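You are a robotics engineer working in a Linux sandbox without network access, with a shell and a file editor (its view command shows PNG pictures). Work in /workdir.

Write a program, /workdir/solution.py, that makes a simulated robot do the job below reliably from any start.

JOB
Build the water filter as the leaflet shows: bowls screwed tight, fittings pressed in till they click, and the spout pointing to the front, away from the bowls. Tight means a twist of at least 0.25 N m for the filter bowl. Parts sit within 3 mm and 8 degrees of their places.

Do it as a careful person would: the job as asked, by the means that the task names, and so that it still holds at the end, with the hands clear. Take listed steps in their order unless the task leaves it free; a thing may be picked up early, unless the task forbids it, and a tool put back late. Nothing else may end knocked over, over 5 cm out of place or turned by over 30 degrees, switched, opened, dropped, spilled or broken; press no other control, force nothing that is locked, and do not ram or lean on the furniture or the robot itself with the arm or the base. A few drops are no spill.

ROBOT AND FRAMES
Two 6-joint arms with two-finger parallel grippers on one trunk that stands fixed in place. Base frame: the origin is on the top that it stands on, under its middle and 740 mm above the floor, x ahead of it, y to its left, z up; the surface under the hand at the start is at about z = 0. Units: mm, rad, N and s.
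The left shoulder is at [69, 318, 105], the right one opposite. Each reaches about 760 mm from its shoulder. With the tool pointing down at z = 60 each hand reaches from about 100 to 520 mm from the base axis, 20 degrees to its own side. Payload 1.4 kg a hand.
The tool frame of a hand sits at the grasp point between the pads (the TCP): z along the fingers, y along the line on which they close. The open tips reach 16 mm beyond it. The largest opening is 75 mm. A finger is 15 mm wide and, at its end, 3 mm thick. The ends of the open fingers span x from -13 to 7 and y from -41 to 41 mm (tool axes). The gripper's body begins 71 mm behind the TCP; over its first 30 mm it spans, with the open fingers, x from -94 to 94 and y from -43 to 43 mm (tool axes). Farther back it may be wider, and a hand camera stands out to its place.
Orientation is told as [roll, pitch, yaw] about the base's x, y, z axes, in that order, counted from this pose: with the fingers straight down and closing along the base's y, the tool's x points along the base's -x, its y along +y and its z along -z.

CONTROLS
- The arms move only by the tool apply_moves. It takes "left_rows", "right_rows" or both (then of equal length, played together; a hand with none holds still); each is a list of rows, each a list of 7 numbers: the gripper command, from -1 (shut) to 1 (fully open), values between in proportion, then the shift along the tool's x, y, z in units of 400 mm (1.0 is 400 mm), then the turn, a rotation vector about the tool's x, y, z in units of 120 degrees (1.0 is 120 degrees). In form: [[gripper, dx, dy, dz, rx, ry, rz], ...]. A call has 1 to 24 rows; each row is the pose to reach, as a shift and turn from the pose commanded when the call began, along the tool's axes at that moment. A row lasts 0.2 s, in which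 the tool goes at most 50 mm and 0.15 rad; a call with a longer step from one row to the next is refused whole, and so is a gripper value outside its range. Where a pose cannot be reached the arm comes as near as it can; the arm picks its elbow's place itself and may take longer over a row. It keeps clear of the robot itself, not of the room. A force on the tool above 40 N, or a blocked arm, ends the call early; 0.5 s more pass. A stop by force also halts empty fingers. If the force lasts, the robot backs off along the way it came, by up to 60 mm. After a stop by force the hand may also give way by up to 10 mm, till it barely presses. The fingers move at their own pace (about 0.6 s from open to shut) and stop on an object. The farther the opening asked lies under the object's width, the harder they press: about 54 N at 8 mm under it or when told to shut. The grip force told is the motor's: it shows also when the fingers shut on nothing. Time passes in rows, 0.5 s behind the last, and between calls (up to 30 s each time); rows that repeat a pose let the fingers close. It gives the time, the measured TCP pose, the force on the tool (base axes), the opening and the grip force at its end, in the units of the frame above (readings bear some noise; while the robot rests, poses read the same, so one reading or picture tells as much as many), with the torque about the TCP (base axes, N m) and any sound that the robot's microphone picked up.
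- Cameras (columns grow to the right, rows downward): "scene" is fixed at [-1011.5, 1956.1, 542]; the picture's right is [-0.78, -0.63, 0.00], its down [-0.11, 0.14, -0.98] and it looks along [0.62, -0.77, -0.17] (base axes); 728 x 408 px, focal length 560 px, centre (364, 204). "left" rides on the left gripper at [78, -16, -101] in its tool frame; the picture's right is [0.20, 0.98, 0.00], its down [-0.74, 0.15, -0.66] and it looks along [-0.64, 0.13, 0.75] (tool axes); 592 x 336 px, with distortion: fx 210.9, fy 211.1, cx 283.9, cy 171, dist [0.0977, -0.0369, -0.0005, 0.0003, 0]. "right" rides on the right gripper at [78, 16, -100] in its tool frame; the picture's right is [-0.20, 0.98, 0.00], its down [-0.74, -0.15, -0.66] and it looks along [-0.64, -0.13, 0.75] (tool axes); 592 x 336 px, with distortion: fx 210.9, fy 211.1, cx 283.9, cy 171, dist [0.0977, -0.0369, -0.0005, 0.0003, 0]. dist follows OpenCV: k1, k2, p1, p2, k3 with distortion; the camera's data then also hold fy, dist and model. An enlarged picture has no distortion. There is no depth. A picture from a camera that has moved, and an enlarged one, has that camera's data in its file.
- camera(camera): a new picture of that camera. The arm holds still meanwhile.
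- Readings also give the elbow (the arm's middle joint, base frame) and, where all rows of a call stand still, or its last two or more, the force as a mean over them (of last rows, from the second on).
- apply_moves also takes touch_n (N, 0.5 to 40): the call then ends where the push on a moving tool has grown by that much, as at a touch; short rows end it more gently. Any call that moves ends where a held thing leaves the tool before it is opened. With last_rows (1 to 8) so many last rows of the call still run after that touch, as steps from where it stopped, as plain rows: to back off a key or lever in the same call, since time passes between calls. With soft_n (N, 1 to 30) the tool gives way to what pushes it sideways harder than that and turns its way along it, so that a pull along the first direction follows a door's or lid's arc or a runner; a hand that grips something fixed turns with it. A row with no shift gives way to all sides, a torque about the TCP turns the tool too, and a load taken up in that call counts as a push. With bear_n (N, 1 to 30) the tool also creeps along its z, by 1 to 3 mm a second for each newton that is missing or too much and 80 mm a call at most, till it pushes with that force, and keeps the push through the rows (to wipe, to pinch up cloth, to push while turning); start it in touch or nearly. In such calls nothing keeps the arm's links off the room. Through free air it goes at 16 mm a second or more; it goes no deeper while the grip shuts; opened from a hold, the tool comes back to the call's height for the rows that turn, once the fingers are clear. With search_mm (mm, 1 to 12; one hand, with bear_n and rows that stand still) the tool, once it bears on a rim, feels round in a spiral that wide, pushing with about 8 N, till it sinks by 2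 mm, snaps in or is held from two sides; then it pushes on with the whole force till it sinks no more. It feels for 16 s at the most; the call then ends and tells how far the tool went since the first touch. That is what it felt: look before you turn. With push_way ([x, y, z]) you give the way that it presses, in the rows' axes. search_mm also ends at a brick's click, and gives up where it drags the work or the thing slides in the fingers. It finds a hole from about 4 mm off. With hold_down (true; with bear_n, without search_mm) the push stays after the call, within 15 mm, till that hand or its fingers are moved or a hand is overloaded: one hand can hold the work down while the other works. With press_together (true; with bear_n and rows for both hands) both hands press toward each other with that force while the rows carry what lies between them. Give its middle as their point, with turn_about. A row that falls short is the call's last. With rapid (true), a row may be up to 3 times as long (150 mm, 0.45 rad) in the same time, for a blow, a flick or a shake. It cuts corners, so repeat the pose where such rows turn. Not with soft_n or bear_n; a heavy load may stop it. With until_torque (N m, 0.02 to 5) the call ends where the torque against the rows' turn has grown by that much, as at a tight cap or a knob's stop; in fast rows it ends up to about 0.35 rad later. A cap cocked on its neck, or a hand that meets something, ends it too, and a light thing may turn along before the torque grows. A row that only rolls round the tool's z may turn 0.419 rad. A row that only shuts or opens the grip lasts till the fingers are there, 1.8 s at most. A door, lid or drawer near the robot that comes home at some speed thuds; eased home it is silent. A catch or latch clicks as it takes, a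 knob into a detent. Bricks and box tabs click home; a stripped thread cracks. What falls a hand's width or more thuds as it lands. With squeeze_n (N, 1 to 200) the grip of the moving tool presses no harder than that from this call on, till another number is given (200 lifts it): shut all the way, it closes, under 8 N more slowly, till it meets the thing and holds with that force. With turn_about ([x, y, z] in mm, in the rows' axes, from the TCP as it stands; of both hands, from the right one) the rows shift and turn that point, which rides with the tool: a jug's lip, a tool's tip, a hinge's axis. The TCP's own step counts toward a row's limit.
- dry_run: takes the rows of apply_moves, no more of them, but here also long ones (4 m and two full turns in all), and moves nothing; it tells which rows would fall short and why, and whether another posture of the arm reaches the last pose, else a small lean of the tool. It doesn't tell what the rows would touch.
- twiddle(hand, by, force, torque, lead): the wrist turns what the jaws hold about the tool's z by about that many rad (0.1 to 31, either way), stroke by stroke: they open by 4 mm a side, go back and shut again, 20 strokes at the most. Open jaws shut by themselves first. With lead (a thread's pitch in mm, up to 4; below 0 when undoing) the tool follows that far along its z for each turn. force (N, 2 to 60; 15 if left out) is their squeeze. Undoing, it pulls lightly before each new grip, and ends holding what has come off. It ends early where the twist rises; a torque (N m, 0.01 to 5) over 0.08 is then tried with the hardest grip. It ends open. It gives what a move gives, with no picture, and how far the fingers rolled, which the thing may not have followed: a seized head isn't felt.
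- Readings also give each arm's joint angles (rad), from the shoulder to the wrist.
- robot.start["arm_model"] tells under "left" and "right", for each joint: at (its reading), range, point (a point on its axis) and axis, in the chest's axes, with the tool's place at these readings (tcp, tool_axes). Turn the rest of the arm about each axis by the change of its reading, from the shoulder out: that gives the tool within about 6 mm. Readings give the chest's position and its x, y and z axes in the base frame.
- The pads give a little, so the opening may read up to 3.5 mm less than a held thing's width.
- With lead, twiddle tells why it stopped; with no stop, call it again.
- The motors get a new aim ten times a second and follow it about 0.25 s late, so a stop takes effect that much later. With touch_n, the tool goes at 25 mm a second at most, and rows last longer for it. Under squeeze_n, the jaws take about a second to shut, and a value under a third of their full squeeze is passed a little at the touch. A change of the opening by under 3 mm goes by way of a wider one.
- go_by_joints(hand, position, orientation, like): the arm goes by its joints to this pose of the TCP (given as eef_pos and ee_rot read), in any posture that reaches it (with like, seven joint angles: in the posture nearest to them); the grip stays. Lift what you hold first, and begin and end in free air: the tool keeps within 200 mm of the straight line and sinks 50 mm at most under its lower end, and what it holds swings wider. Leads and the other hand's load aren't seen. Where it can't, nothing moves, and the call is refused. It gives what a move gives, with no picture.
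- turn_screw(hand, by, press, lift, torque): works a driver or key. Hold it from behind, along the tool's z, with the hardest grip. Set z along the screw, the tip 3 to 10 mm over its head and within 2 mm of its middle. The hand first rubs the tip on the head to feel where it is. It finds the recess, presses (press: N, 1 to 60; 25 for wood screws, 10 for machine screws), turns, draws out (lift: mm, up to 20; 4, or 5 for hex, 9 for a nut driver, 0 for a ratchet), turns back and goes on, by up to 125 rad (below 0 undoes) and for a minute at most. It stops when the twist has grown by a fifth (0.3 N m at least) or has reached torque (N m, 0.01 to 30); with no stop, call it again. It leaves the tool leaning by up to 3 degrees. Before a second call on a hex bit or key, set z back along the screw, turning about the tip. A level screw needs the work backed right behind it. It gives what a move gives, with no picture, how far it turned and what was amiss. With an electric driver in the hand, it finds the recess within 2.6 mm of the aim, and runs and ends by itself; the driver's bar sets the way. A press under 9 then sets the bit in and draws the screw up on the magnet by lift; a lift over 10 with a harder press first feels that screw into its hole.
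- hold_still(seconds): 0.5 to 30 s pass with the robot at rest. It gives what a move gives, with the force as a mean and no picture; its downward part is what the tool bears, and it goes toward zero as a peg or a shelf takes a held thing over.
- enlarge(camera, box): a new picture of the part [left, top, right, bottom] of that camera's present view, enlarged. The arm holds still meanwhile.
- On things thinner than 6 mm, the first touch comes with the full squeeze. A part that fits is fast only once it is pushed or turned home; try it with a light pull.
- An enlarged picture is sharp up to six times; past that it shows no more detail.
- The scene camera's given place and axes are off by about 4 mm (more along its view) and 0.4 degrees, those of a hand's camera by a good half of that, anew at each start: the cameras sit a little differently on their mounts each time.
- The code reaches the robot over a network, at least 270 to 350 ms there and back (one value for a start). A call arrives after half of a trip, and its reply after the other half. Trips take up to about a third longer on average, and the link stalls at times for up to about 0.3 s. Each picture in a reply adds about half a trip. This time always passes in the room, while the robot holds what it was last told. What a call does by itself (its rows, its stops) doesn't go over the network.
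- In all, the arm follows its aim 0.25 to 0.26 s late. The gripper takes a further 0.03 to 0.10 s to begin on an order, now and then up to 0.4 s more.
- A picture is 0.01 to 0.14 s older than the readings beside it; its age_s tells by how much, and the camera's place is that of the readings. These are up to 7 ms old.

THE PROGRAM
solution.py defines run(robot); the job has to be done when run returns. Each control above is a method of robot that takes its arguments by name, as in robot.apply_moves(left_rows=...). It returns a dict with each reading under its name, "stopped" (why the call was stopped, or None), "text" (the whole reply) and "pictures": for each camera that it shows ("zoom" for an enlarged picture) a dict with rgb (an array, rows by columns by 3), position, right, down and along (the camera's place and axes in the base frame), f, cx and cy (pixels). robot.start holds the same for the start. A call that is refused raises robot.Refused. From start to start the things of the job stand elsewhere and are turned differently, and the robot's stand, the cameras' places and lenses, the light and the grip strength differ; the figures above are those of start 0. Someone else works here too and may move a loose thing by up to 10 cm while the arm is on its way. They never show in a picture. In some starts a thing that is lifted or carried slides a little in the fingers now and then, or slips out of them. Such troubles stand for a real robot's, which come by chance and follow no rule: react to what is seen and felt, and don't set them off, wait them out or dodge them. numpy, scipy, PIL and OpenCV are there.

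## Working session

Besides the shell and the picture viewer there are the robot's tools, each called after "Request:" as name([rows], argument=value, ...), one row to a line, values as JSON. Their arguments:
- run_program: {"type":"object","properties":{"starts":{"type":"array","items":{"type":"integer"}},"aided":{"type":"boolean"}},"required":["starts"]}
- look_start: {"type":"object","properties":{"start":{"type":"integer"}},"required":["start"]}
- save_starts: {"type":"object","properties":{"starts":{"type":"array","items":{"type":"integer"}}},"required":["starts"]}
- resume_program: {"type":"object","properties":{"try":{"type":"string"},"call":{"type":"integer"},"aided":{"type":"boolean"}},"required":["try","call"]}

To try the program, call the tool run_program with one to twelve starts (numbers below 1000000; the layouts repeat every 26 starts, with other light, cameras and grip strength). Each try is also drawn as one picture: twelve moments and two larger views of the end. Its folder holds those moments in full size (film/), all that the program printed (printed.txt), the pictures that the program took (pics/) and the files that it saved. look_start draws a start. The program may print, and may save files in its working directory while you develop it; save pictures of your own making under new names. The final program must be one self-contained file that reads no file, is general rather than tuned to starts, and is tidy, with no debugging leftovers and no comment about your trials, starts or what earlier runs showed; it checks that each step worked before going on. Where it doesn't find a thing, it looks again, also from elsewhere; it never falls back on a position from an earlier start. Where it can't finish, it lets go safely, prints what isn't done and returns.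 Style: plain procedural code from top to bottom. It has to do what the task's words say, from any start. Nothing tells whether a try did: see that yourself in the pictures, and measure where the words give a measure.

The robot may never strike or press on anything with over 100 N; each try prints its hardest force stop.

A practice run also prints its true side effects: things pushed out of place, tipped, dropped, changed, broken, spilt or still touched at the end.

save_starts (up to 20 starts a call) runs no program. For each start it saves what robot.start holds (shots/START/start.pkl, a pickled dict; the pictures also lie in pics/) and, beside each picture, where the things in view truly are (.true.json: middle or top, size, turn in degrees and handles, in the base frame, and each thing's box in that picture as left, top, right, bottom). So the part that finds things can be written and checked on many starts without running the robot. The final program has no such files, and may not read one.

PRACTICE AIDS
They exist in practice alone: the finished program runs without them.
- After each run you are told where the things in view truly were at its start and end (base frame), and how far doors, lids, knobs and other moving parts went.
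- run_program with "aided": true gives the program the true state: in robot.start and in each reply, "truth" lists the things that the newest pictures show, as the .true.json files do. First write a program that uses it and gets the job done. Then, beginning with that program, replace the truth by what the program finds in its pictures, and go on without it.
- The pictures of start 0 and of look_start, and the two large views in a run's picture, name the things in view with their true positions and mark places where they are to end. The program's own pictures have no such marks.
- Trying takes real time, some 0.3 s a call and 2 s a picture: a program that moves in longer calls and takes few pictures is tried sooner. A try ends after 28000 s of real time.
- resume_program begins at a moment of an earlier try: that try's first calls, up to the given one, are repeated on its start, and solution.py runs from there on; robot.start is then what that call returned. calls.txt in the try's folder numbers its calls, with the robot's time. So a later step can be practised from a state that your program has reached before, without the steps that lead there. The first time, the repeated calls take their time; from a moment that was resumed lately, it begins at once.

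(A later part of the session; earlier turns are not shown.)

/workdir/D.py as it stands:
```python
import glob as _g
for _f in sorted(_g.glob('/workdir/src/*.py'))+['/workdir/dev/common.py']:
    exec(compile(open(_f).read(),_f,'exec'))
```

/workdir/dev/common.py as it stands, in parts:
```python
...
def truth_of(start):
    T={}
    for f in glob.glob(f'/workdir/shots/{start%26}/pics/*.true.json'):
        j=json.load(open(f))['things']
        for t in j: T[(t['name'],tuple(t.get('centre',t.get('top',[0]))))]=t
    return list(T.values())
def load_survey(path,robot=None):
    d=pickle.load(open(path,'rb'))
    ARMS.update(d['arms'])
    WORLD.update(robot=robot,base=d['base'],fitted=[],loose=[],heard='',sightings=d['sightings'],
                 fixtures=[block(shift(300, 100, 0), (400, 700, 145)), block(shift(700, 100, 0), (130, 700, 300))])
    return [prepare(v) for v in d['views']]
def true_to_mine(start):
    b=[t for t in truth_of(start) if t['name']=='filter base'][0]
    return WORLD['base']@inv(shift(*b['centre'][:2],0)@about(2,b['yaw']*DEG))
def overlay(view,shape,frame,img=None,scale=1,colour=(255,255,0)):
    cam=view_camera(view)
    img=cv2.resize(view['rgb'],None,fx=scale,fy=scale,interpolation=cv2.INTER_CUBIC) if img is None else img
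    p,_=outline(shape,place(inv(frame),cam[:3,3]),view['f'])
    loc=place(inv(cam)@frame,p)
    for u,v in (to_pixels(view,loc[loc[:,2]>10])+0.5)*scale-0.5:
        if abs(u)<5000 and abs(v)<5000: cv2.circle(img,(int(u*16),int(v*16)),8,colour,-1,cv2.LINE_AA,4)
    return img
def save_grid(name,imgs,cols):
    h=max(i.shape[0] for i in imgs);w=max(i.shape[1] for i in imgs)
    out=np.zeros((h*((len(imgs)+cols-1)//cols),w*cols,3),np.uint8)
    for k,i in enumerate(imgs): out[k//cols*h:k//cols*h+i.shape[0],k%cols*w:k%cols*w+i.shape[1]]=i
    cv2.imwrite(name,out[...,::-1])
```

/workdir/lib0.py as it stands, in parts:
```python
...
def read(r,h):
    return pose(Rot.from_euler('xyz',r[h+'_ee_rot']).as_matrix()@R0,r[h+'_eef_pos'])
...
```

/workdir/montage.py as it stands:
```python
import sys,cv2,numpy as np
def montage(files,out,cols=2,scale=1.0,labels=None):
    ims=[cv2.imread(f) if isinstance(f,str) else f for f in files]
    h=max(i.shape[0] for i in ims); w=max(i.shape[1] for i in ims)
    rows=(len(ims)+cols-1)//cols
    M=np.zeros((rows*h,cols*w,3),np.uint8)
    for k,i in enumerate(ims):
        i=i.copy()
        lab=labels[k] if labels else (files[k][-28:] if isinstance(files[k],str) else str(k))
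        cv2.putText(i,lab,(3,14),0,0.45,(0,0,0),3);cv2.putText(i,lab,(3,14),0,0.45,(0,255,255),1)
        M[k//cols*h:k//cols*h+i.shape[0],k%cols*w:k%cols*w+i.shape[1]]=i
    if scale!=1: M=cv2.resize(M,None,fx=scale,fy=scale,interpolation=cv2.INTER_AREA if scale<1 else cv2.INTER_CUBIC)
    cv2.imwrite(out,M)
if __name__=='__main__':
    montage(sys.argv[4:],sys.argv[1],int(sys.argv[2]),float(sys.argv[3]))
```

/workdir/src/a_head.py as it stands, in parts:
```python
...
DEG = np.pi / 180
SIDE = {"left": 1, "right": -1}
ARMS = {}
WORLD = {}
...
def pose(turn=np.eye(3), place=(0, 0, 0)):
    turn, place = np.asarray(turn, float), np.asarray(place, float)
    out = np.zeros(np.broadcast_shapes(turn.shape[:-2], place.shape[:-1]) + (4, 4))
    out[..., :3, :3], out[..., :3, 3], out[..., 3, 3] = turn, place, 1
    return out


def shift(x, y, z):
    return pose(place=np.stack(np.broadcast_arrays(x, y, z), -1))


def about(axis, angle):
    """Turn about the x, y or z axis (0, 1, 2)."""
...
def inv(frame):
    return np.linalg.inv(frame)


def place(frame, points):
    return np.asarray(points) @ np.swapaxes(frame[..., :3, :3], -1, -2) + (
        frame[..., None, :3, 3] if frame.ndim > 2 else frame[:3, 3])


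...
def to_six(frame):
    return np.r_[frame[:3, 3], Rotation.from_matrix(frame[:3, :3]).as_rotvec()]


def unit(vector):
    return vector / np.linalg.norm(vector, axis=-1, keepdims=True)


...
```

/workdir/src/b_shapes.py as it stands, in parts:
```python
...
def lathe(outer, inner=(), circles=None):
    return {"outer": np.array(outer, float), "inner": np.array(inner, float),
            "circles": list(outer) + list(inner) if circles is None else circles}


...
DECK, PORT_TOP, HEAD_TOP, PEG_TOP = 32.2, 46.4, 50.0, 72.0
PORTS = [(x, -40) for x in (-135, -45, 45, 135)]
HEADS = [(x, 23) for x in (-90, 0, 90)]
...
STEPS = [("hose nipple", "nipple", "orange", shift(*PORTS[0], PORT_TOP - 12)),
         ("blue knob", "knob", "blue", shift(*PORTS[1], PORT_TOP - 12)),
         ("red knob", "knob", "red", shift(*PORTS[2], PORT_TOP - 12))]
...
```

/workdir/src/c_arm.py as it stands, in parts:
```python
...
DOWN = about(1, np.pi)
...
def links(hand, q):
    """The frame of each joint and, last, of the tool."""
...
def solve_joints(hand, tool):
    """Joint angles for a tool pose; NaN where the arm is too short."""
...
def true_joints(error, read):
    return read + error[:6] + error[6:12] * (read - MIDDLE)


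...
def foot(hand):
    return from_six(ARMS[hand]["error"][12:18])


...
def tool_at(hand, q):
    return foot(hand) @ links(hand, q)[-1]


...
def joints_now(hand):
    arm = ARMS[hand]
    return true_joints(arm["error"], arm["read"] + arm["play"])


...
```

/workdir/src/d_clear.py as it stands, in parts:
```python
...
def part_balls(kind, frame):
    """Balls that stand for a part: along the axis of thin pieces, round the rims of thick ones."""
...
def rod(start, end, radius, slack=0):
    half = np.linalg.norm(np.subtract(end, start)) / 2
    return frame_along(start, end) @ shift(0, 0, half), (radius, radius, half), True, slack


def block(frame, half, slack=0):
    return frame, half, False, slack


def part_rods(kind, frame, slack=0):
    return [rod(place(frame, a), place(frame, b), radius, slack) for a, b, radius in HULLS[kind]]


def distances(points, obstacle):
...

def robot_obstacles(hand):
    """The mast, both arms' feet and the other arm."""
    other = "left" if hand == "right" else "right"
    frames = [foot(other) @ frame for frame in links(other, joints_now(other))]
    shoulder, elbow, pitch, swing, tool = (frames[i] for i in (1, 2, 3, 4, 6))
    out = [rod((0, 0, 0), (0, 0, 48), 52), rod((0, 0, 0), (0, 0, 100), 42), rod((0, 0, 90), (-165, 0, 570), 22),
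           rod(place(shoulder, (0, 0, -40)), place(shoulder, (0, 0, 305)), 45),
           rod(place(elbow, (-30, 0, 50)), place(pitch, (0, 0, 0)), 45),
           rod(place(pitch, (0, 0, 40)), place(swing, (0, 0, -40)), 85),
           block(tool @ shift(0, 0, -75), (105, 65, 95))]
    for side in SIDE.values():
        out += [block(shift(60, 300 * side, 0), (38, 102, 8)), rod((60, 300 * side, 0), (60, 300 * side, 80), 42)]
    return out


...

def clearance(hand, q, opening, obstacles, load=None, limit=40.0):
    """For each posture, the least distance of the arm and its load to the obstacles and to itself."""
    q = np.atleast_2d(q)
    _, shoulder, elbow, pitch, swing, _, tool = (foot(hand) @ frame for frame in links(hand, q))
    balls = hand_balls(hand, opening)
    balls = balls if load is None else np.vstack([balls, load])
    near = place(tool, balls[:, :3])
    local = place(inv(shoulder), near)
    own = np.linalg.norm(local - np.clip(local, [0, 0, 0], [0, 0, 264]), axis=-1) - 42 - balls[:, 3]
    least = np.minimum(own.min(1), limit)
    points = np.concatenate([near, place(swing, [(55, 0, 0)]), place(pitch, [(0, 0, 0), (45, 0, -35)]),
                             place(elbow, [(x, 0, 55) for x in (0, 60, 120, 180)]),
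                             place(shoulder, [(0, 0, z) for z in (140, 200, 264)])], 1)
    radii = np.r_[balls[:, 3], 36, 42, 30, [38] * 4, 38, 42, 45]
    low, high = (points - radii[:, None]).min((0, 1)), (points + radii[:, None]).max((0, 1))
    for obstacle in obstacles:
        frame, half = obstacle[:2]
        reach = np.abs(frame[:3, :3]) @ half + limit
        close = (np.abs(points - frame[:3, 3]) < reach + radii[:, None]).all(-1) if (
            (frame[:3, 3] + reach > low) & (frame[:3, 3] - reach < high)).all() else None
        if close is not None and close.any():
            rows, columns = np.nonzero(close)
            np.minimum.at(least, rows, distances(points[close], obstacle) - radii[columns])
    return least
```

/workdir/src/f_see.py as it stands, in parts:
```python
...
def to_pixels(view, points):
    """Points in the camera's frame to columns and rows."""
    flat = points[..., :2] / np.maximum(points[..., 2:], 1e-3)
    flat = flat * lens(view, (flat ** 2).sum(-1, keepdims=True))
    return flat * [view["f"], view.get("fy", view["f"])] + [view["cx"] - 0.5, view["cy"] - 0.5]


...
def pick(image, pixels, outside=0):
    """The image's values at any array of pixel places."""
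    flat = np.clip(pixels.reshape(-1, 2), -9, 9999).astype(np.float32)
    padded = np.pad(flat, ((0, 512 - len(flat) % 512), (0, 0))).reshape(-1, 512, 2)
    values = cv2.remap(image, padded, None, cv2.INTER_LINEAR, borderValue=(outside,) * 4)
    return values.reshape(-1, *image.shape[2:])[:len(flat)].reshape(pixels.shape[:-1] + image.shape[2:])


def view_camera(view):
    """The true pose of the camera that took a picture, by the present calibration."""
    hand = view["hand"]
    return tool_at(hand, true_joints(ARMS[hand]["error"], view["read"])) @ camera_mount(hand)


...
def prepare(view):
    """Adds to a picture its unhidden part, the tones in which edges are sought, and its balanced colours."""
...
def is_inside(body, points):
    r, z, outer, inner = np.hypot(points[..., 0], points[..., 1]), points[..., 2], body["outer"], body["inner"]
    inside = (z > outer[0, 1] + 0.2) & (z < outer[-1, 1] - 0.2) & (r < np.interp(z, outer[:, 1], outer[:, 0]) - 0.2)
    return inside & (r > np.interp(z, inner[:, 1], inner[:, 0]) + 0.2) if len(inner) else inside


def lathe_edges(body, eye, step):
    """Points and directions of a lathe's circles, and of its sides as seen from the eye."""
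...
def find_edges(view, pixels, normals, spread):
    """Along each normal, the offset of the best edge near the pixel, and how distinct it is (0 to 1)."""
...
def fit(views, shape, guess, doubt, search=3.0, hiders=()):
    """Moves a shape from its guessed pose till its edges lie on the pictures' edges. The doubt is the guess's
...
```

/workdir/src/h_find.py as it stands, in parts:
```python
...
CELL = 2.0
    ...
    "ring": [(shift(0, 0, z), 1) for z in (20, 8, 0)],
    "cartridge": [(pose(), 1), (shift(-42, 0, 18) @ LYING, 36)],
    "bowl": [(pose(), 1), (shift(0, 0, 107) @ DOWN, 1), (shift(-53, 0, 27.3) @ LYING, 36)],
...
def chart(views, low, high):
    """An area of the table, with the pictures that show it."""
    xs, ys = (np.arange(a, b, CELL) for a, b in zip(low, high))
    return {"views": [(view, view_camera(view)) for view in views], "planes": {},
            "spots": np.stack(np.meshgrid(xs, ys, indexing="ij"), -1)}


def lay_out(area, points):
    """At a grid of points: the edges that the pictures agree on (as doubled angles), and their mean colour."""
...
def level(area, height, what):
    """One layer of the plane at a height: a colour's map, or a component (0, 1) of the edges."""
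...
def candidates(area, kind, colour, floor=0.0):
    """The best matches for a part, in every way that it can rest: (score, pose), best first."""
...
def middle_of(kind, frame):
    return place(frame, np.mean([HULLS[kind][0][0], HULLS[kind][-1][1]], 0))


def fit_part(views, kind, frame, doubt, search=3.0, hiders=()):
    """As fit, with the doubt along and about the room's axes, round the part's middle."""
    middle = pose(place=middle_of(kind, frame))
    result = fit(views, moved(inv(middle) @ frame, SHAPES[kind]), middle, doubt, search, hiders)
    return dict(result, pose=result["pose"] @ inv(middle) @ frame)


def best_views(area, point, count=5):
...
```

View /workdir/tmp/m.png

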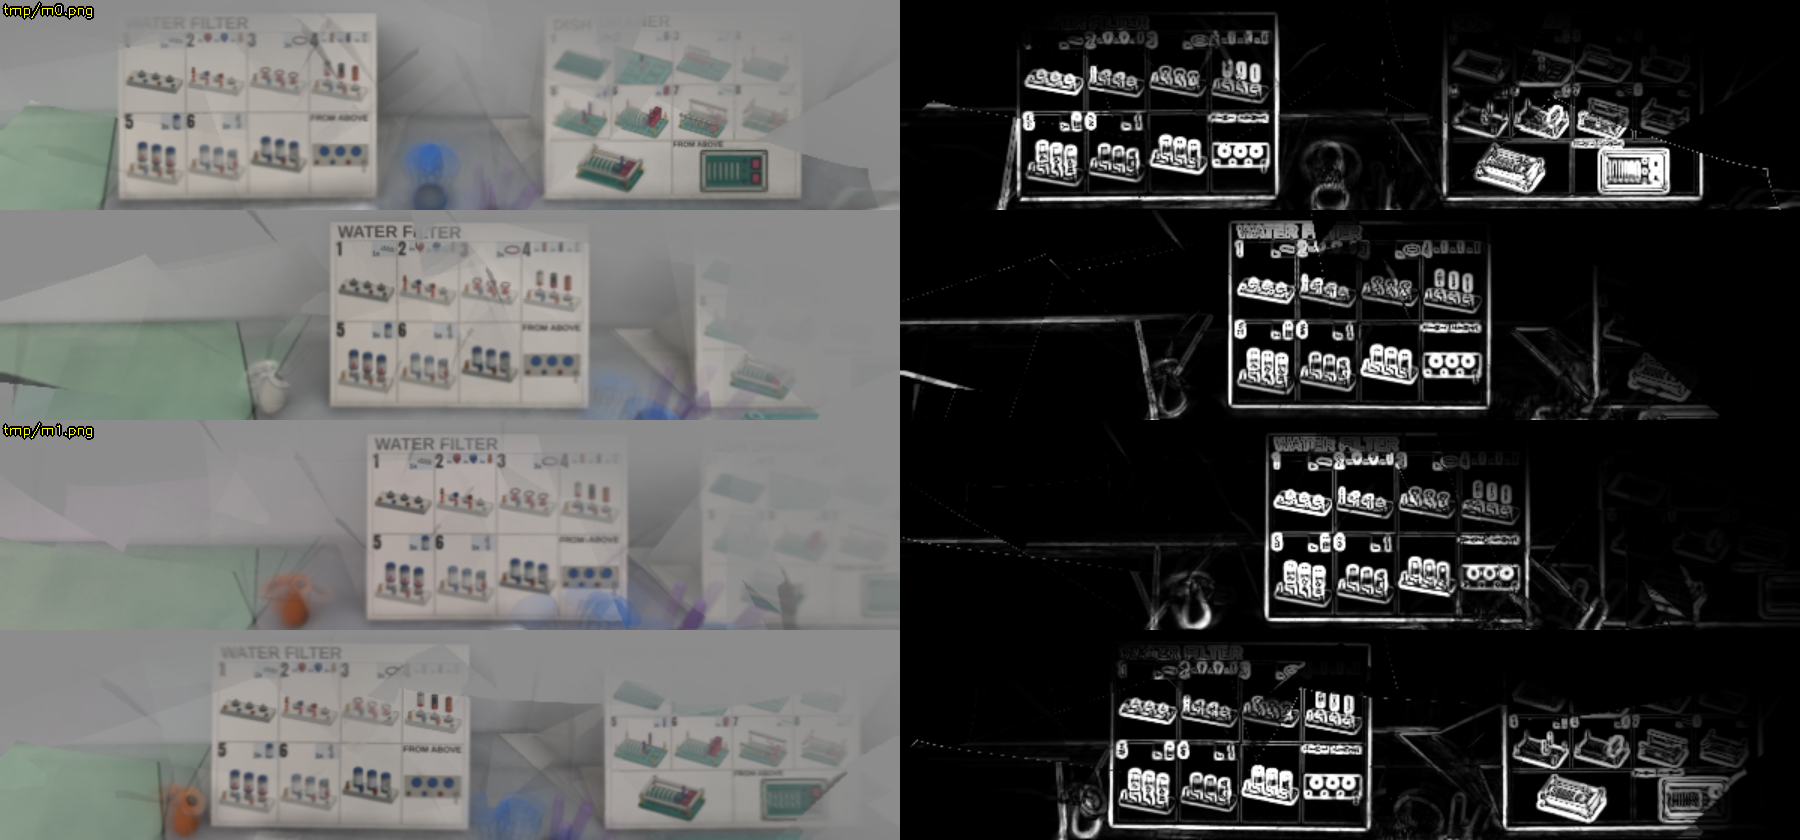

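```bash
cd /workdir && cat >> src/h_find.py <<'E'
def is_free(kind, frame, others, slack):
    """Whether a part at this pose would leave the other things their room."""
    balls = part_balls(kind, frame)
    return all((distances(balls[:, :3], obstacle) - balls[:, 3]).min() > -slack for obstacle in others)


def solid_things(skip=None):
    """The base and what is on it, the loose parts, and the robot's feet."""
    out = feet_obstacles() + base_obstacles()
    return out + [piece for part in WORLD["loose"] if part is not skip for piece in part_rods(part["kind"], part["pose"])]


def best_match(area, kind, colour, matches, others):
    """Of the matches that stand free, the one whose outline fits best: (worth, pose)."""
    best = (0.0, None)
    free = (match for match in matches if is_free(kind, match[1], others, 5))
    for score, frame in itertools.islice(free, 8):
        if score > 1.3 * best[0]:
            result = fit_part(best_views(area, middle_of(kind, frame)), kind, frame, (4, 4, 2, 0.02, 0.02, 0.15))
            worth = score * result["score"] * (1 if frame[2, 2] > 0.9 else 0.9)
            best = max(best, (worth, result["pose"]), key=lambda match: match[0])
    return best


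def find_racks(area):
    """Wooden boards and the pegs that stand in them, as blocks."""
    blocks = []
    for colour, heights, top, least in (("wood", (13,), 18, 500), ("yellow", (26, 59), 96, 8), ("purple", (33, 85), 117, 8)):
        mask = np.min([level(area, height, colour) for height in heights], 0) > 0.5
        count, labels = cv2.connectedComponents(ndimage.binary_opening(mask, np.ones((3, 3))).astype(np.uint8))
        for spots in (area["spots"][labels == k] for k in range(1, count)):
            if len(spots) >= least:
                (x, y), size, angle = cv2.minAreaRect(spots.astype(np.float32))
                half = (max(size[0] / 2, 9), max(size[1] / 2, 9), top)
                blocks.append(block(shift(x, y, 0) @ about(2, angle * DEG), half))
    return blocks


def find_leaflets(area):
    """The leaflets lean back on their stands: their print comes out sharp on the right sloping plane."""
    slope, width, feet = about(1, 30 * DEG), 430, np.arange(450, 640, 8)
    up, across = np.meshgrid(np.arange(10, 170, 3.0), np.arange(-750, 750, 3.0), indexing="ij")
    sheet = place(slope, np.stack([0 * up, across, up], -1))
    sharp = np.array([(lay_out(area, sheet + [x, 0, 0])[0] ** 2).sum(-1).mean(0) for x in feet])
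    sharp = ndimage.uniform_filter1d(sharp, width // 3, axis=1, mode="constant")
    blocks, least = [], 0.3 * sharp.max()
    while sharp.max() > least:
        i, j = np.unravel_index(sharp.argmax(), sharp.shape)
        blocks.append(block(shift(feet[i], across[0, j], 0) @ slope @ shift(60, 0, 155), (62, width / 2 + 5, 165)))
        sharp[:, np.abs(across[0] - across[0, j]) < width + 40] = 0
    return blocks


def take_stock(views):
    """Enters the fixtures and every part that the pictures show."""
    area = chart(views, (-40, -340), (660, 700))
    matches = {}
    for _, kind, colour, _ in sorted(STEPS, key=lambda step: ("bowl", "cartridge", "ring", "knob", "nipple", "spout").index(step[1])):
        if (kind, colour) not in matches:
            matches[kind, colour] = candidates(area, kind, colour)
        worth, frame = best_match(area, kind, colour, matches[kind, colour], solid_things())
        if worth > 0.06:
            WORLD["loose"].append({"kind": kind, "colour": colour, "pose": frame, "worth": worth})
    WORLD["fixtures"] = [fixture for fixture in find_racks(area) + find_leaflets(area) if fixture[1][2] < 20
                         or all(is_free(part["kind"], part["pose"], [fixture], 8) for part in WORLD["loose"])]


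E
python3 - <<'E'
s=open('/workdir/src/d_clear.py').read()
a=s.index('def robot_obstacles(hand):');b=s.index('def clearance(')
s=s[:a]+'''def feet_obstacles():
    """The mast and both arms' feet."""
    out = [rod((0, 0, 0), (0, 0, 48), 52), rod((0, 0, 0), (0, 0, 100), 42), rod((0, 0, 90), (-165, 0, 570), 22)]
    for hand, side in SIDE.items():
        at = foot(hand) @ shift(60, 300 * side, 0)
        out += [block(at, (38, 102, 8)), rod(place(at, (0, 0, 0)), place(at, (0, 0, 80)), 42)]
    return out


def other_hand(hand):
    return "left" if hand == "right" else "right"


def robot_obstacles(hand):
    """The robot's own parts that an arm can hit."""
    other = other_hand(hand)
    frames = [foot(other) @ frame for frame in links(other, joints_now(other))]
    shoulder, elbow, pitch, swing, tool = (frames[i] for i in (1, 2, 3, 4, 6))
    return feet_obstacles() + [rod(place(shoulder, (0, 0, -40)), place(shoulder, (0, 0, 305)), 45),
                               rod(place(elbow, (-30, 0, 50)), place(pitch, (0, 0, 0)), 45),
                               rod(place(pitch, (0, 0, 40)), place(swing, (0, 0, -40)), 85),
                               block(tool @ shift(0, 0, -75), (105, 65, 95))]


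def base_obstacles(slack=0):
    base = WORLD["base"]
    if base is None:
        return []
    out = [block(base, (155, 60, DECK), slack)]
    for spots, top, radius in ((PORTS, PORT_TOP, 11), (HEADS, HEAD_TOP, 23.3), (HEADS, PEG_TOP, 7)):
        out += [rod(place(base, (x, y, 0)), place(base, (x, y, top)), radius, slack / 2) for x, y in spots]
    for part in WORLD["fitted"]:
        out += part_rods(part["kind"], base @ part["seat"], slack / 2 if part["kind"] == "ring" else 0)
    return out


def thing_obstacles(skip=None, slack=0):
    """All that stands on the table. With slack, the hand may come close to low and flat things."""
    out = [block(shift(300, 0, -500), (3000, 3000, 500), slack)] + base_obstacles(slack)
    out += [block(frame, half, slack if half[2] < 20 else 0) for frame, half, _, _ in WORLD["fixtures"]]
    return out + [piece for part in WORLD["loose"] if part is not skip for piece in part_rods(part["kind"], part["pose"])]


'''+s[b:]
open('/workdir/src/d_clear.py','w').write(s)
E
cat >> dev/common.py <<'E'
def draw_world(area=None,views=None,z=20):
    area=area or chart(views,(-40,-340),(660,700))
    level(area,z,0);img=np.clip(area['planes'][6.5*round(z/6.5)]['rgb']*140,0,255).astype(np.uint8)[::-1,::-1].copy()
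    img=cv2.resize(img,None,fx=1.7,fy=1.7);x1,y1=area['spots'][-1,-1]
    for frame,half,rnd,_ in WORLD['fixtures']+solid_things():
        if rnd: P=np.array([(half[0]*np.cos(a),half[0]*np.sin(a),s*half[2]) for a in np.arange(16)*np.pi/8 for s in(-1,1)])
        else: P=np.array(list(itertools.product(*[(-h,h) for h in half])))
        P=place(frame,P);px=np.c_[(y1-P[:,1]),(x1-P[:,0])]*1.7/CELL
        cv2.polylines(img,[cv2.convexHull(px.astype(np.int32))],True,(255,255,0) if rnd else (255,0,255),1)
    return img
E
cat > t2.py <<'E'
from D import *
for p in sys.argv[1:]:
    k=int(p.split('start')[1])
    views=load_survey(f'runs/{p}/survey.pkl');t=time.time()
    take_stock(views)
    print(k,'%.0fs'%(time.time()-t),*['%s%.2f/%d'%(p['kind'][:2],p['worth'],np.arccos(p['pose'][2,2])/DEG) for p in WORLD['loose']])
    pickle.dump(dict(loose=WORLD['loose'],fixtures=WORLD['fixtures'],base=WORLD['base'],arms=ARMS),open(f'tmp/stock{k}.pkl','wb'))
    cv2.imwrite(f'tmp/w{k}.png',draw_world(views=views)[...,::-1])
E
python3 t2.py 011_start{0,1,2,3,4} & python3 t2.py 011_start{9,12,14,22,25}; wait; python3 montage.py tmp/m.png 2 1 tmp/w{0,3,4,9,12,25}.png
```

```text
0 22s bo0.36/0 bo0.35/0 bo0.35/0 ca0.33/0 ca0.40/0 ca0.45/0 ri0.43/1 ri0.43/1 ri0.43/1 kn0.34/0 kn0.31/0 ni0.30/0 sp0.15/0
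1 21s bo0.34/0 bo0.33/0 bo0.30/0 ca0.39/0 ca0.45/0 ca0.32/0 ri0.45/0 ri0.45/0 ri0.45/0 kn0.41/0 kn0.48/0 ni0.26/0 sp0.19/0
2 22s bo0.39/0 bo0.33/0 bo0.27/1 ca0.24/0 ca0.37/0 ca0.28/0 ri0.35/1 ri0.35/1 ri0.35/1 kn0.38/0 kn0.38/0 ni0.21/178 sp0.17/0
3 22s bo0.40/0 bo0.28/0 bo0.27/0 ca0.34/0 ca0.49/0 ca0.50/0 ri0.53/0 ri0.53/0 ri0.53/0 kn0.39/0 kn0.26/0 ni0.26/0 sp0.08/93
4 20s bo0.35/1 bo0.34/0 bo0.33/0 ca0.32/0 ca0.37/0 ca0.39/0 ri0.47/0 ri0.47/0 ri0.47/0 kn0.39/0 kn0.48/0 ni0.25/0 sp0.22/0
9 22s bo0.33/0 bo0.31/0 bo0.30/0 ca0.34/0 ca0.44/0 ca0.46/0 ri0.49/0 ri0.49/0 ri0.49/0 kn0.36/0 kn0.38/0 ni0.36/0 sp0.13/95
12 22s bo0.31/0 bo0.31/0 bo0.29/0 ca0.34/0 ca0.36/0 ca0.31/0 ri0.41/1 ri0.41/1 ri0.41/1 kn0.29/0 kn0.41/0 ni0.11/0 sp0.11/0
14 21s bo0.34/0 bo0.30/0 bo0.24/0 ca0.37/0 ca0.43/0 ca0.39/0 ri0.47/1 ri0.47/1 ri0.47/1 kn0.32/179 kn0.48/0 ni0.33/0 sp0.21/0
22 23s bo0.41/0 bo0.36/0 bo0.33/0 ca0.33/0 ca0.40/0 ca0.40/0 ri0.52/0 ri0.52/0 ri0.52/0 kn0.49/0 ni0.29/0 sp0.16/0
25 22s bo0.30/0 bo0.27/0 bo0.25/0 ca0.23/0 ca0.34/0 ca0.28/0 ri0.32/0 ri0.32/0 ri0.32/0 kn0.29/0 kn0.16/0 ni0.22/0 sp0.15/0
```

View /workdir/tmp/m.png

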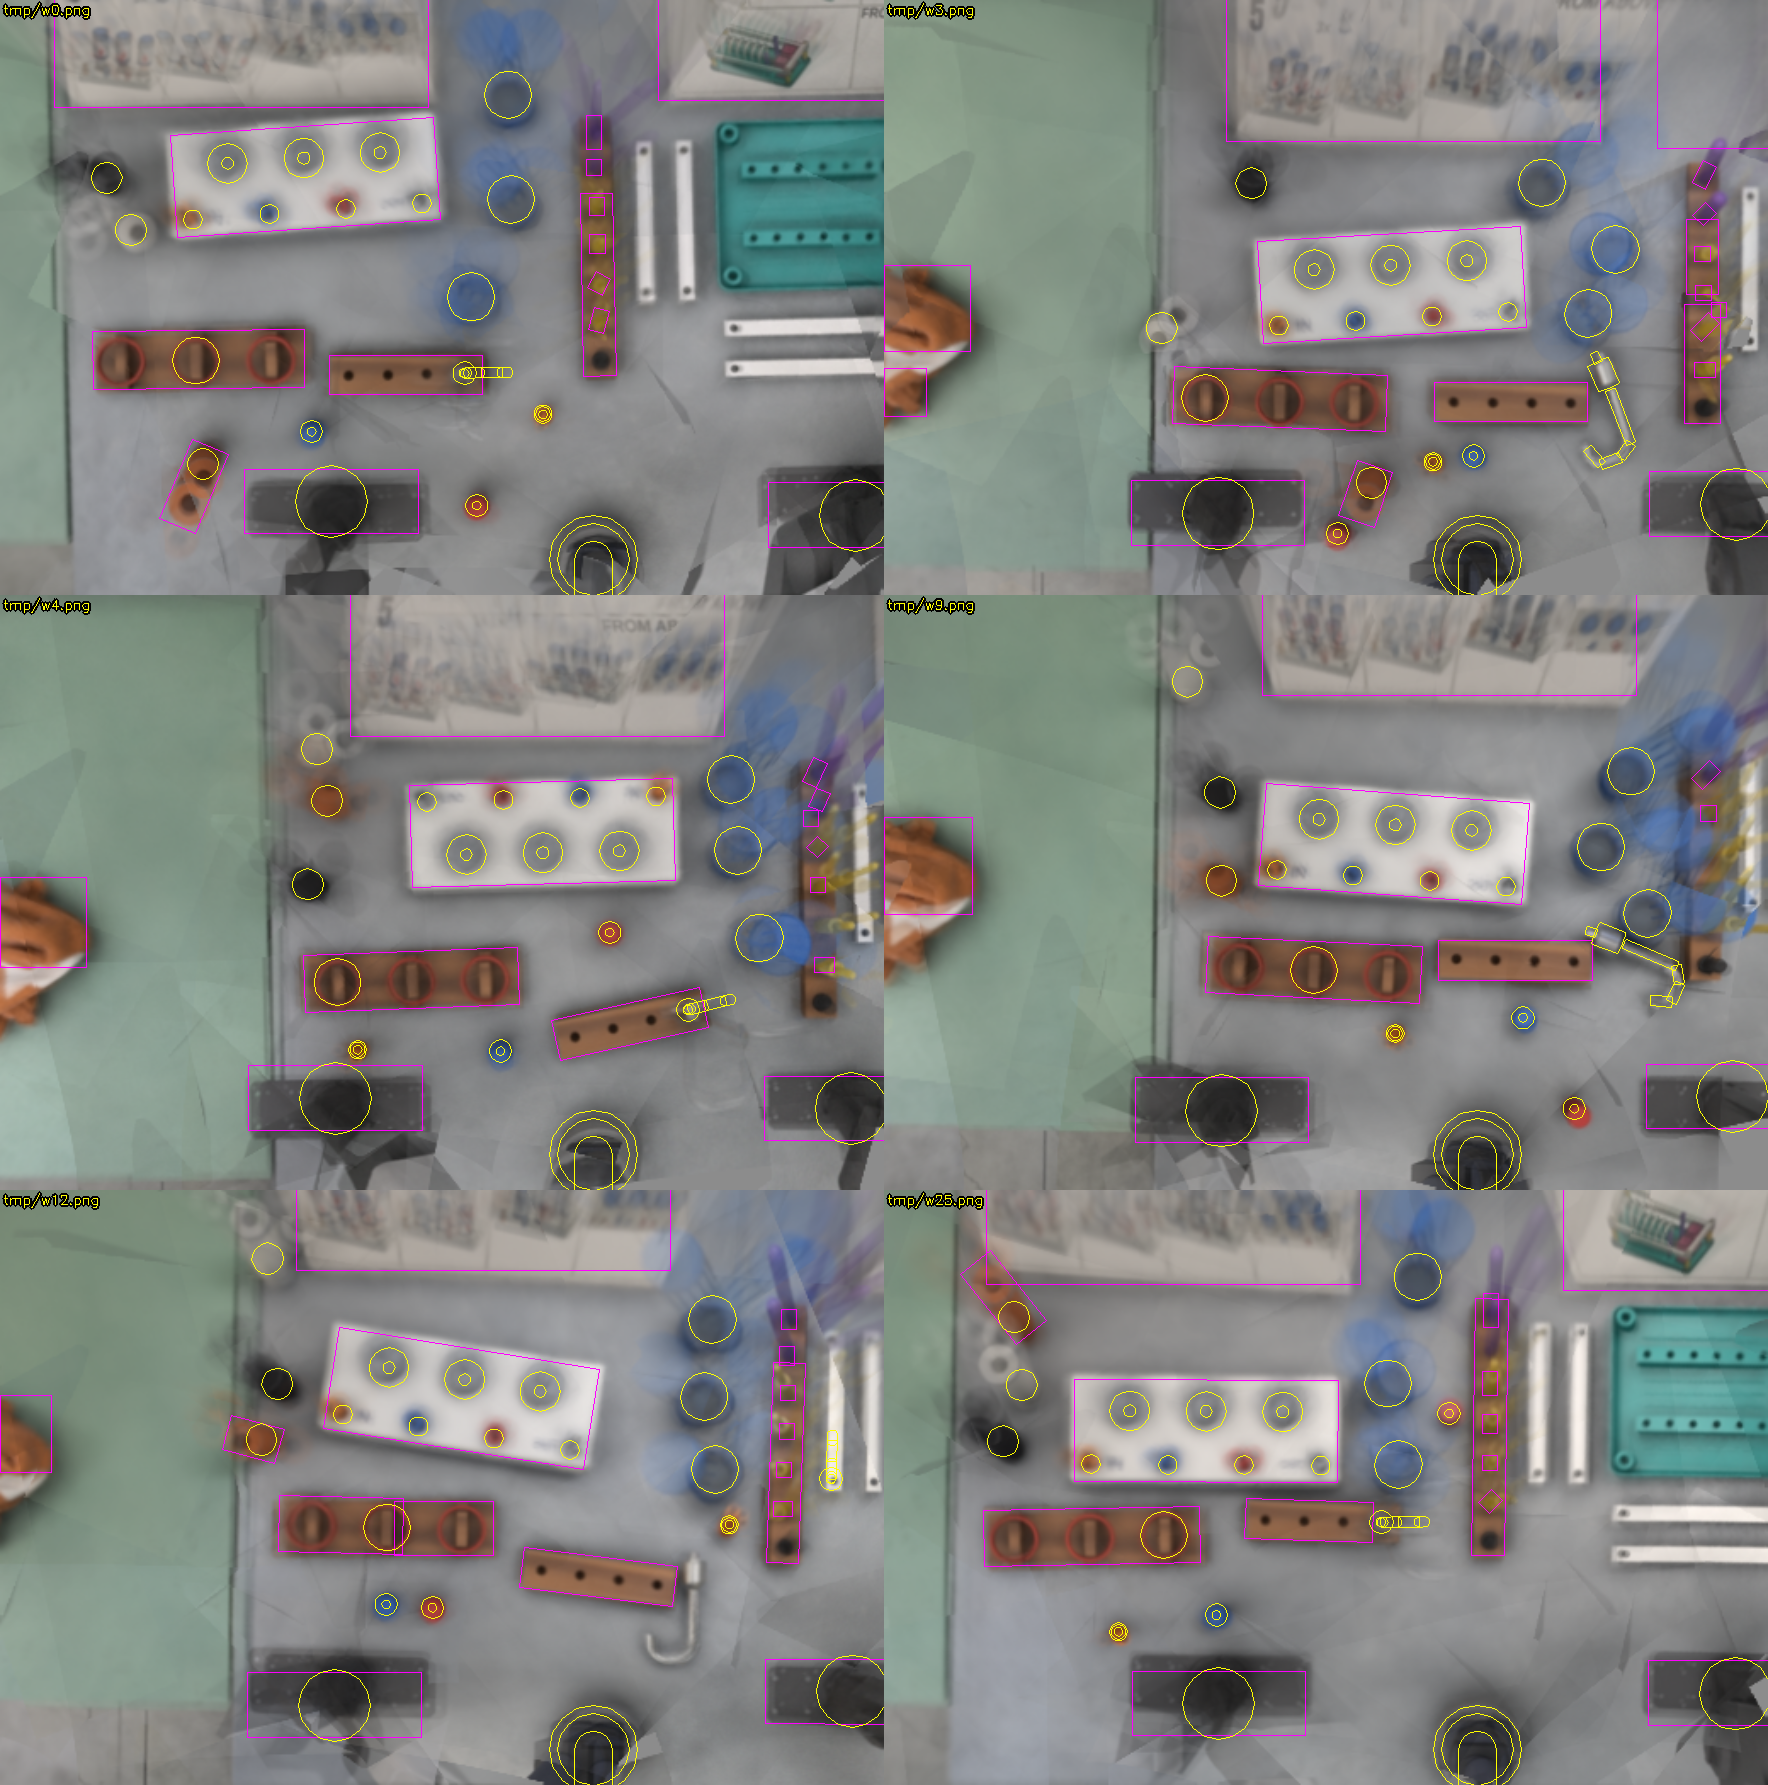

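```bash
cd /workdir && cat > t3.py <<'E'
from D import *
for k in [0,1,2,3,4,9,12,14,22,25]:
    d=pickle.load(open(f'tmp/stock{k}.pkl','rb'));ARMS.update(d['arms']);WORLD.update(base=d['base'])
    M=true_to_mine(k);st=pickle.load(open(f'shots/{k}/start.pkl','rb'))
    o=[]
    for h in SIDE:
        R=pose(Rotation.from_euler('xyz',st[h+'_ee_rot']).as_matrix()@DOWN[:3,:3],st[h+'_eef_pos'])
        q=solve_joints(h,R);T=inv(M)@tool_at(h,true_joints(ARMS[h]['error'],q))
        o+=[T[:3,3]-R[:3,3],to_six(inv(M)@foot(h)@shift(60,300*SIDE[h],0))[:3]-[60,300*SIDE[h],0],ARMS[h]['error'][:6]/DEG]
    print(k,*o)
E
python3 t3.py
```

```text
0 [  5.6 -10.5   0.1] [12.3  1.3  0.9] [ 1.3  1.5 -1.8  4.9 -0.8 -0.4] [-0.2 -9.3  3. ] [-14.8 -14.8   4.4] [ 1.   0.9 -0.4 -3.3  0.6 -4.2]
1 [-1.2  3.8  3.9] [-7.3  8.2  5.5] [-0.2  1.7 -1.1 -0.5 -1.7  2.6] [-5.1 -5.4  3.2] [ 5.1 -1.4  6.6] [-0.6  0.9 -0.   2.5 -1.2  0.7]
2 [-1.7  4.4  1.7] [-15.2   2.    9. ] [ 0.1  1.5 -0.6 -2.4  1.3 -2.2] [-7.5 -7.   1.8] [-17.9  -0.8  10.8] [-0.7  1.5 -0.  -2.6  1.7  4.8]
3 [0.5 2.9 0.8] [-8.5  0.2 -2.6] [-0.6  1.7 -1.9 -0.9  0.4 -1.7] [ 3.8 -6.   2.6] [ 8.6 -9.5  2. ] [-0.9  1.2 -1.   1.7  1.2 -2. ]
4 [-3.2  3.8  0.7] [12.   2.9  2.5] [ 1.   1.3  0.2  3.3 -1.1 -1.1] [ 0.7 -4.3  3. ] [-4.4 -3.9  7. ] [ 0.8  1.2 -0.7 -0.6 -0.6  3. ]
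9 [-1.1  3.8  3.7] [-7.8 -3.   0.9] [-1.1  1.9 -2.4  0.5  2.  -0.1] [ 0.9 -4.9  4.4] [20.7 -3.6  0.6] [-1.2  0.2  0.5  3.9 -1.  -1.6]
12 [0.9 2.  2.6] [-25.8   9.7   4.6] [-0.6  1.6 -2.2 -4.3 -2.5  2.5] [-3.3 -6.3  3.9] [0.4 0.6 1.3] [-1.7  0.  -1.1  2.3 -0.   2.9]
14 [-3.4  0.7  3.3] [10.4 -1.1  4.1] [ 0.9  1.6 -0.4  3.1  0.1  1.9] [ 0.  -8.9  3.1] [ -6.6 -11.6   4.6] [ 1.1  1.3 -0.8 -1.  -1.2 -1.8]
22 [-1.6  3.7  3.4] [-19.6   5.3   7. ] [-1.   1.6 -1.6 -2.9  1.5  1.1] [-4.4 -6.1  2.2] [-3.5 -4.8  1.1] [-1.1  1.2 -1.2  1.3  2.1  2.1]
25 [-11.8  19.1   3.8] [-23.5  -0.1   7.1] [-0.8  1.5 -1.8 -3.2  0.9  0.4] [-1.6 -8.3  5.6] [-7.8 -7.8  3.8] [-0.9  0.8 -0.5 -1.2  0.  -2.7]
```

```bash
cd /workdir && cat > t3.py <<'E'
from D import *
CEN={'nipple':(0,0,23),'knob':(0,0,16.5),'ring':(0,0,2.5),'cartridge':(0,0,42.5),'bowl':(0,0,53.5),'spout':(0,-22.5,65.5)}
for k in [0,1,2,3,4,9,12,14,22,25]:
    d=pickle.load(open(f'tmp/stock{k}.pkl','rb'));ARMS.update(d['arms']);WORLD.update(base=d['base'])
    M=true_to_mine(k);T=np.array([t['centre'] for t in truth_of(k) if 'centre' in t])
    A=[];B=[]
    for p in d['loose']:
        if p['kind']=='spout':continue
        c=place(inv(M)@p['pose'],CEN[p['kind']]);j=np.linalg.norm(T-c,axis=1).argmin()
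        if np.linalg.norm(T[j]-c)<15: A.append(c);B.append(T[j])
    A,B=np.array(A),np.array(B);c0=(inv(M)@d['base'])[:2,3]
    a=(A[:,:2]-c0)@[1,1j];b=(B[:,:2]-c0)@[1,1j]
    co=np.linalg.lstsq(np.c_[b,np.ones(len(b))],a,rcond=None)[0]
    print(k,'scale %.4f rot %.2f'%(abs(co[0]),np.angle(co[0])/DEG),np.array([co[1].real,co[1].imag]),'res',np.abs(a-np.c_[b,np.ones(len(b))]@co),'dz',A[:,2]-B[:,2])
E
python3 t3.py
```

```text
0 scale 1.0211 rot 0.40 [0.8 1.2] res [0.9 0.6 0.9 0.1 0.8 1.2 0.5 0.5 0.5 0.8 1.7 1.8] dz [-0.5 -1.5 -1.5  0.  -1.4 -3.  -3.2 -3.2 -3.2  0.2 -0.4 -0.3]
1 scale 1.0195 rot 0.03 [ 0.2 -0. ] res [0.4 0.1 1.  0.5 0.9 0.4 0.5 0.5 0.5 1.1 0.5 0.7] dz [ 0.4 -1.2  1.9 -1.4  0.9 -1.  -1.4 -1.4 -1.4 -0.5  0.4  0.1]
2 scale 1.0178 rot -0.17 [-0.6  0.1] res [0.2 0.4 0.7 0.6 0.8 0.8 0.8 0.8 0.8 1.1 1.7] dz [-0.3  0.1 -1.3 -0.3 -1.3  1.7  2.5  2.5  2.5  2.9 -0.6]
3 scale 1.0176 rot 0.14 [ 0.4 -0.7] res [0.1 0.2 1.4 0.1 1.1 1.2 1.1 1.1 1.1 0.8 0.7 1.2] dz [-1.6 -1.8 -1.  -0.7 -0.8 -1.2  1.6  1.6  1.6  0.4 -2.3 -0.7]
4 scale 1.0147 rot 0.44 [-0.8 -0.3] res [0.6 0.5 0.3 0.4 1.4 0.9 0.9 0.9 0.9 0.5 0.3] dz [ 1.8  0.1 -1.1 -1.4 -0.4  0.3  0.1  0.1  0.1  0.9  1.1]
9 scale 1.0165 rot 0.43 [ 0.2 -0. ] res [1.2 0.3 1.  0.3 0.1 0.1 0.1 0.1 0.1 0.2 0.7] dz [-0.9 -1.8 -1.4 -0.8 -0.5 -0.5 -0.9 -0.9 -0.9 -0.8 -0.5]
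12 scale 1.0201 rot -0.12 [ 0.5 -0.4] res [0.7 0.7 0.6 0.3 0.7 1.  0.6 0.6 0.6 0.1 0.4 1.5] dz [ 0.9 -1.  -2.2 -2.3 -1.5  2.1  0.3  0.3  0.3 -0.3  0.8 -2.4]
14 scale 1.0196 rot 0.42 [ 0.6 -0. ] res [0.4 0.3 0.4 1.3 0.4 1.2 0.5 0.5 0.5 0.3 0.8 0.8] dz [-1.3 -1.  -2.3  1.3 -1.5 -0.5 -1.7 -1.7 -1.7 -1.1  0.2 -0.6]
22 scale 1.0200 rot -0.34 [-1.3 -0.2] res [1.4 0.2 0.8 0.4 0.8 1.  0.4 0.4 0.4 0.6 0.6] dz [-0.3 -2.5 -0.4  0.  -1.2  0.9  1.3  1.3  1.3 -1.3 -0.6]
25 scale 1.0192 rot -0.49 [ 0. -0.] res [1.2 0.6 1.7 1.7 1.4 2.5 0.3 0.3 0.3 1.  1.  1.4] dz [ 0.9  0.5 -1.7  0.8 -1.8 -2.8 -3.7 -3.7 -3.7  0.6  1.1  0.3]
```

```bash
cd /workdir && cat >> dev/common.py <<'E'
def raw_edges(shape,eye,steps):
    P=[];Dd=[]
    for (body,at),st in zip(shape,steps):
        p,d=lathe_edges(body,place(inv(at),eye),st);P.append(place(at,p));Dd.append(d@at[:3,:3].T)
    return np.vstack(P),np.vstack(Dd)
def refine_shape(make,par,free,items,doubt,rounds=4,spread0=1.5):
    """items: [view, pose]"""
    for rnd in range(rounds):
        shape=make(**par);H=np.eye(len(free))*0.3;g=np.zeros(len(free));sc=[]
        for it in items:
            v=it[0];r=fit([v],shape,it[1],doubt,1.5);it[1]=r['pose'];sc.append(r['score'])
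            if r['score']<0.3: continue
            cam=view_camera(v);F=inv(cam)@it[1];eye=inv(F)[:3,3]
            steps=[max(1.0,4*np.linalg.norm(place(inv(at),eye))/v['f']) for _,at in shape]
            p,d=raw_edges(shape,eye,steps)
            rays=p[:,None]+unit(eye-p)[:,None]*np.r_[0.7,1.5:15:1.5,15:120:5][:,None];k=pick(v['open'],to_pixels(v,place(F,p)))>.99
            for body,at in shape: k&=~is_inside(body,place(inv(at),rays)).any(1)
            px=to_pixels(v,place(F,p[k]));n=unit(to_pixels(v,place(F,p[k]+.1*d[k]))-px+1e-9)[:,::-1]*[1,-1]
            s=v['f']/np.linalg.norm(place(F,p[k]),axis=1).mean();sp=max(1,(spread0 if rnd<2 else .5)*s*.5)
            off,dis=find_edges(v,px,n,sp)
            pulls=np.stack([((to_pixels(v,place(F,p[k]+.01*e))-px)*n).sum(1) for e in np.eye(3)],1)/.01
            A=np.c_[pulls,np.cross(p[k],pulls)];B=[]
            for name in free:
                p2=raw_edges(make(**dict(par,**{name:par[name]+1e-5})),eye,steps)[0]
                B.append(((p2[k]-p[k])*pulls).sum(1)/1e-5 if len(p2)==len(p) else 0*off)
            B=np.array(B).T;w=dis/(1+4*(off/sp)**2)/sp**2
            AA=A.T@(A*w[:,None])+np.diag(1/np.square(doubt));AB=A.T@(B*w[:,None])
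            H+=B.T@(B*w[:,None])-AB.T@inv(AA)@AB;g+=B.T@(w*off)-AB.T@inv(AA)@(A.T@(w*off))
        for name,x in zip(free,np.linalg.solve(H,g)): par[name]+=1.3*x
        print('%.3f'%np.mean(sc),{k:round(float(par[k]),2) for k in free})
    print('  sd',np.sqrt(np.diag(inv(H))).round(2).tolist())
    return par
E
cat > t3.py <<'E'
from D import *
def make(u1,u2,uh,vh,deck,pt,pr,hole,hr,hz,tr,tz,pegr,pegtop,pegz,pegr2,hd):
    PORT = lathe([(pr, deck), (pr, pt)], [(hole, deck), (hole, pt - hd), (hole+1.1, pt)],[(pr, deck), (pr, pt), (hole, pt - hd)])
    HEAD = lathe([(hr, deck), (hr, hz), (tr, tz), (pegr, tz + 0.01), (pegr, pegz),(pegr2, pegtop)], circles=[(hr, deck), (hr, hz),(tr,tz),(pegr,tz), (pegr2, pegtop),(pegr,pegz)])
    return [(PORT, shift(x, -40, 0)) for x in (-u1,-u2,u2,u1)] + [(HEAD, shift(x, vh, 0)) for x in (-uh,0,uh)]
par=dict(u1=132,u2=44,uh=88,vh=21.6,deck=33,pt=47,pr=10.8,hole=5.2,hr=22.8,hz=48.5,tr=20.8,tz=50.5,pegr=6.9,pegtop=72,pegz=69,pegr2=5.1,hd=1.2)
items=[]
for k in map(int,sys.argv[1:]):
    load_survey(f'runs/011_start{k}/survey.pkl')
    for v,s,w in WORLD['sightings']:
        if v['f']>250:
            v=prepare(dict(v));cam=view_camera(v);items.append((v,s))
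out=[]
for v,s in items:
    cam=view_camera(v);s=s.copy();s[:3,3]=place(s,(0,-40,46))*132/135-s[:3,:3]@(0,-40,47)
    out.append([v,cam@s])
print(len(out))
refine_shape(make,par,[k for k in par if k not in('u1','pegtop')],out,(10,10,10,.1,.1,.1),5)
out.sort(key=lambda it:-it[0]['f']/np.linalg.norm(view_camera(it[0])[:3,3]-it[1][:3,3]))
save_grid(f'tmp/b{sys.argv[1]}.png',[overlay(v,make(**par),p,scale=2.5) for v,p in out[:2]],1)
E
python3 t3.py 0 1 2 3 4 >tmp/o & python3 t3.py 9 12 14 22 25|tail -3; wait; tail -3 tmp/o
```

```text
0.702 {'u2': 44.0, 'uh': 87.95, 'vh': 21.97, 'deck': 34.24, 'pt': 47.68, 'pr': 10.78, 'hole': 5.16, 'hr': 22.98, 'hz': 49.41, 'tr': 20.59, 'tz': 52.28, 'pegr': 6.98, 'pegz': 69.02, 'pegr2': 5.02, 'hd': 0.61}
0.702 {'u2': 44.0, 'uh': 87.95, 'vh': 21.97, 'deck': 34.24, 'pt': 47.68, 'pr': 10.78, 'hole': 5.16, 'hr': 22.98, 'hz': 49.41, 'tr': 20.59, 'tz': 52.28, 'pegr': 6.98, 'pegz': 68.9, 'pegr2': 5.02, 'hd': 0.61}
  sd [0.02, 0.02, 0.02, 0.05, 0.06, 0.01, 0.02, 0.01, 0.05, 0.02, 0.05, 0.02, 0.1, 0.03, 0.04]
0.695 {'u2': 44.01, 'uh': 87.98, 'vh': 22.0, 'deck': 34.21, 'pt': 47.65, 'pr': 10.77, 'hole': 5.13, 'hr': 23.0, 'hz': 49.36, 'tr': 20.61, 'tz': 52.26, 'pegr': 6.99, 'pegz': 69.02, 'pegr2': 5.03, 'hd': 0.59}
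0.695 {'u2': 44.01, 'uh': 87.98, 'vh': 22.0, 'deck': 34.21, 'pt': 47.66, 'pr': 10.77, 'hole': 5.13, 'hr': 23.0, 'hz': 49.36, 'tr': 20.61, 'tz': 52.26, 'pegr': 7.0, 'pegz': 68.94, 'pegr2': 5.03, 'hd': 0.59}
  sd [0.02, 0.02, 0.02, 0.05, 0.06, 0.01, 0.02, 0.01, 0.05, 0.02, 0.05, 0.02, 0.09, 0.02, 0.04]
```

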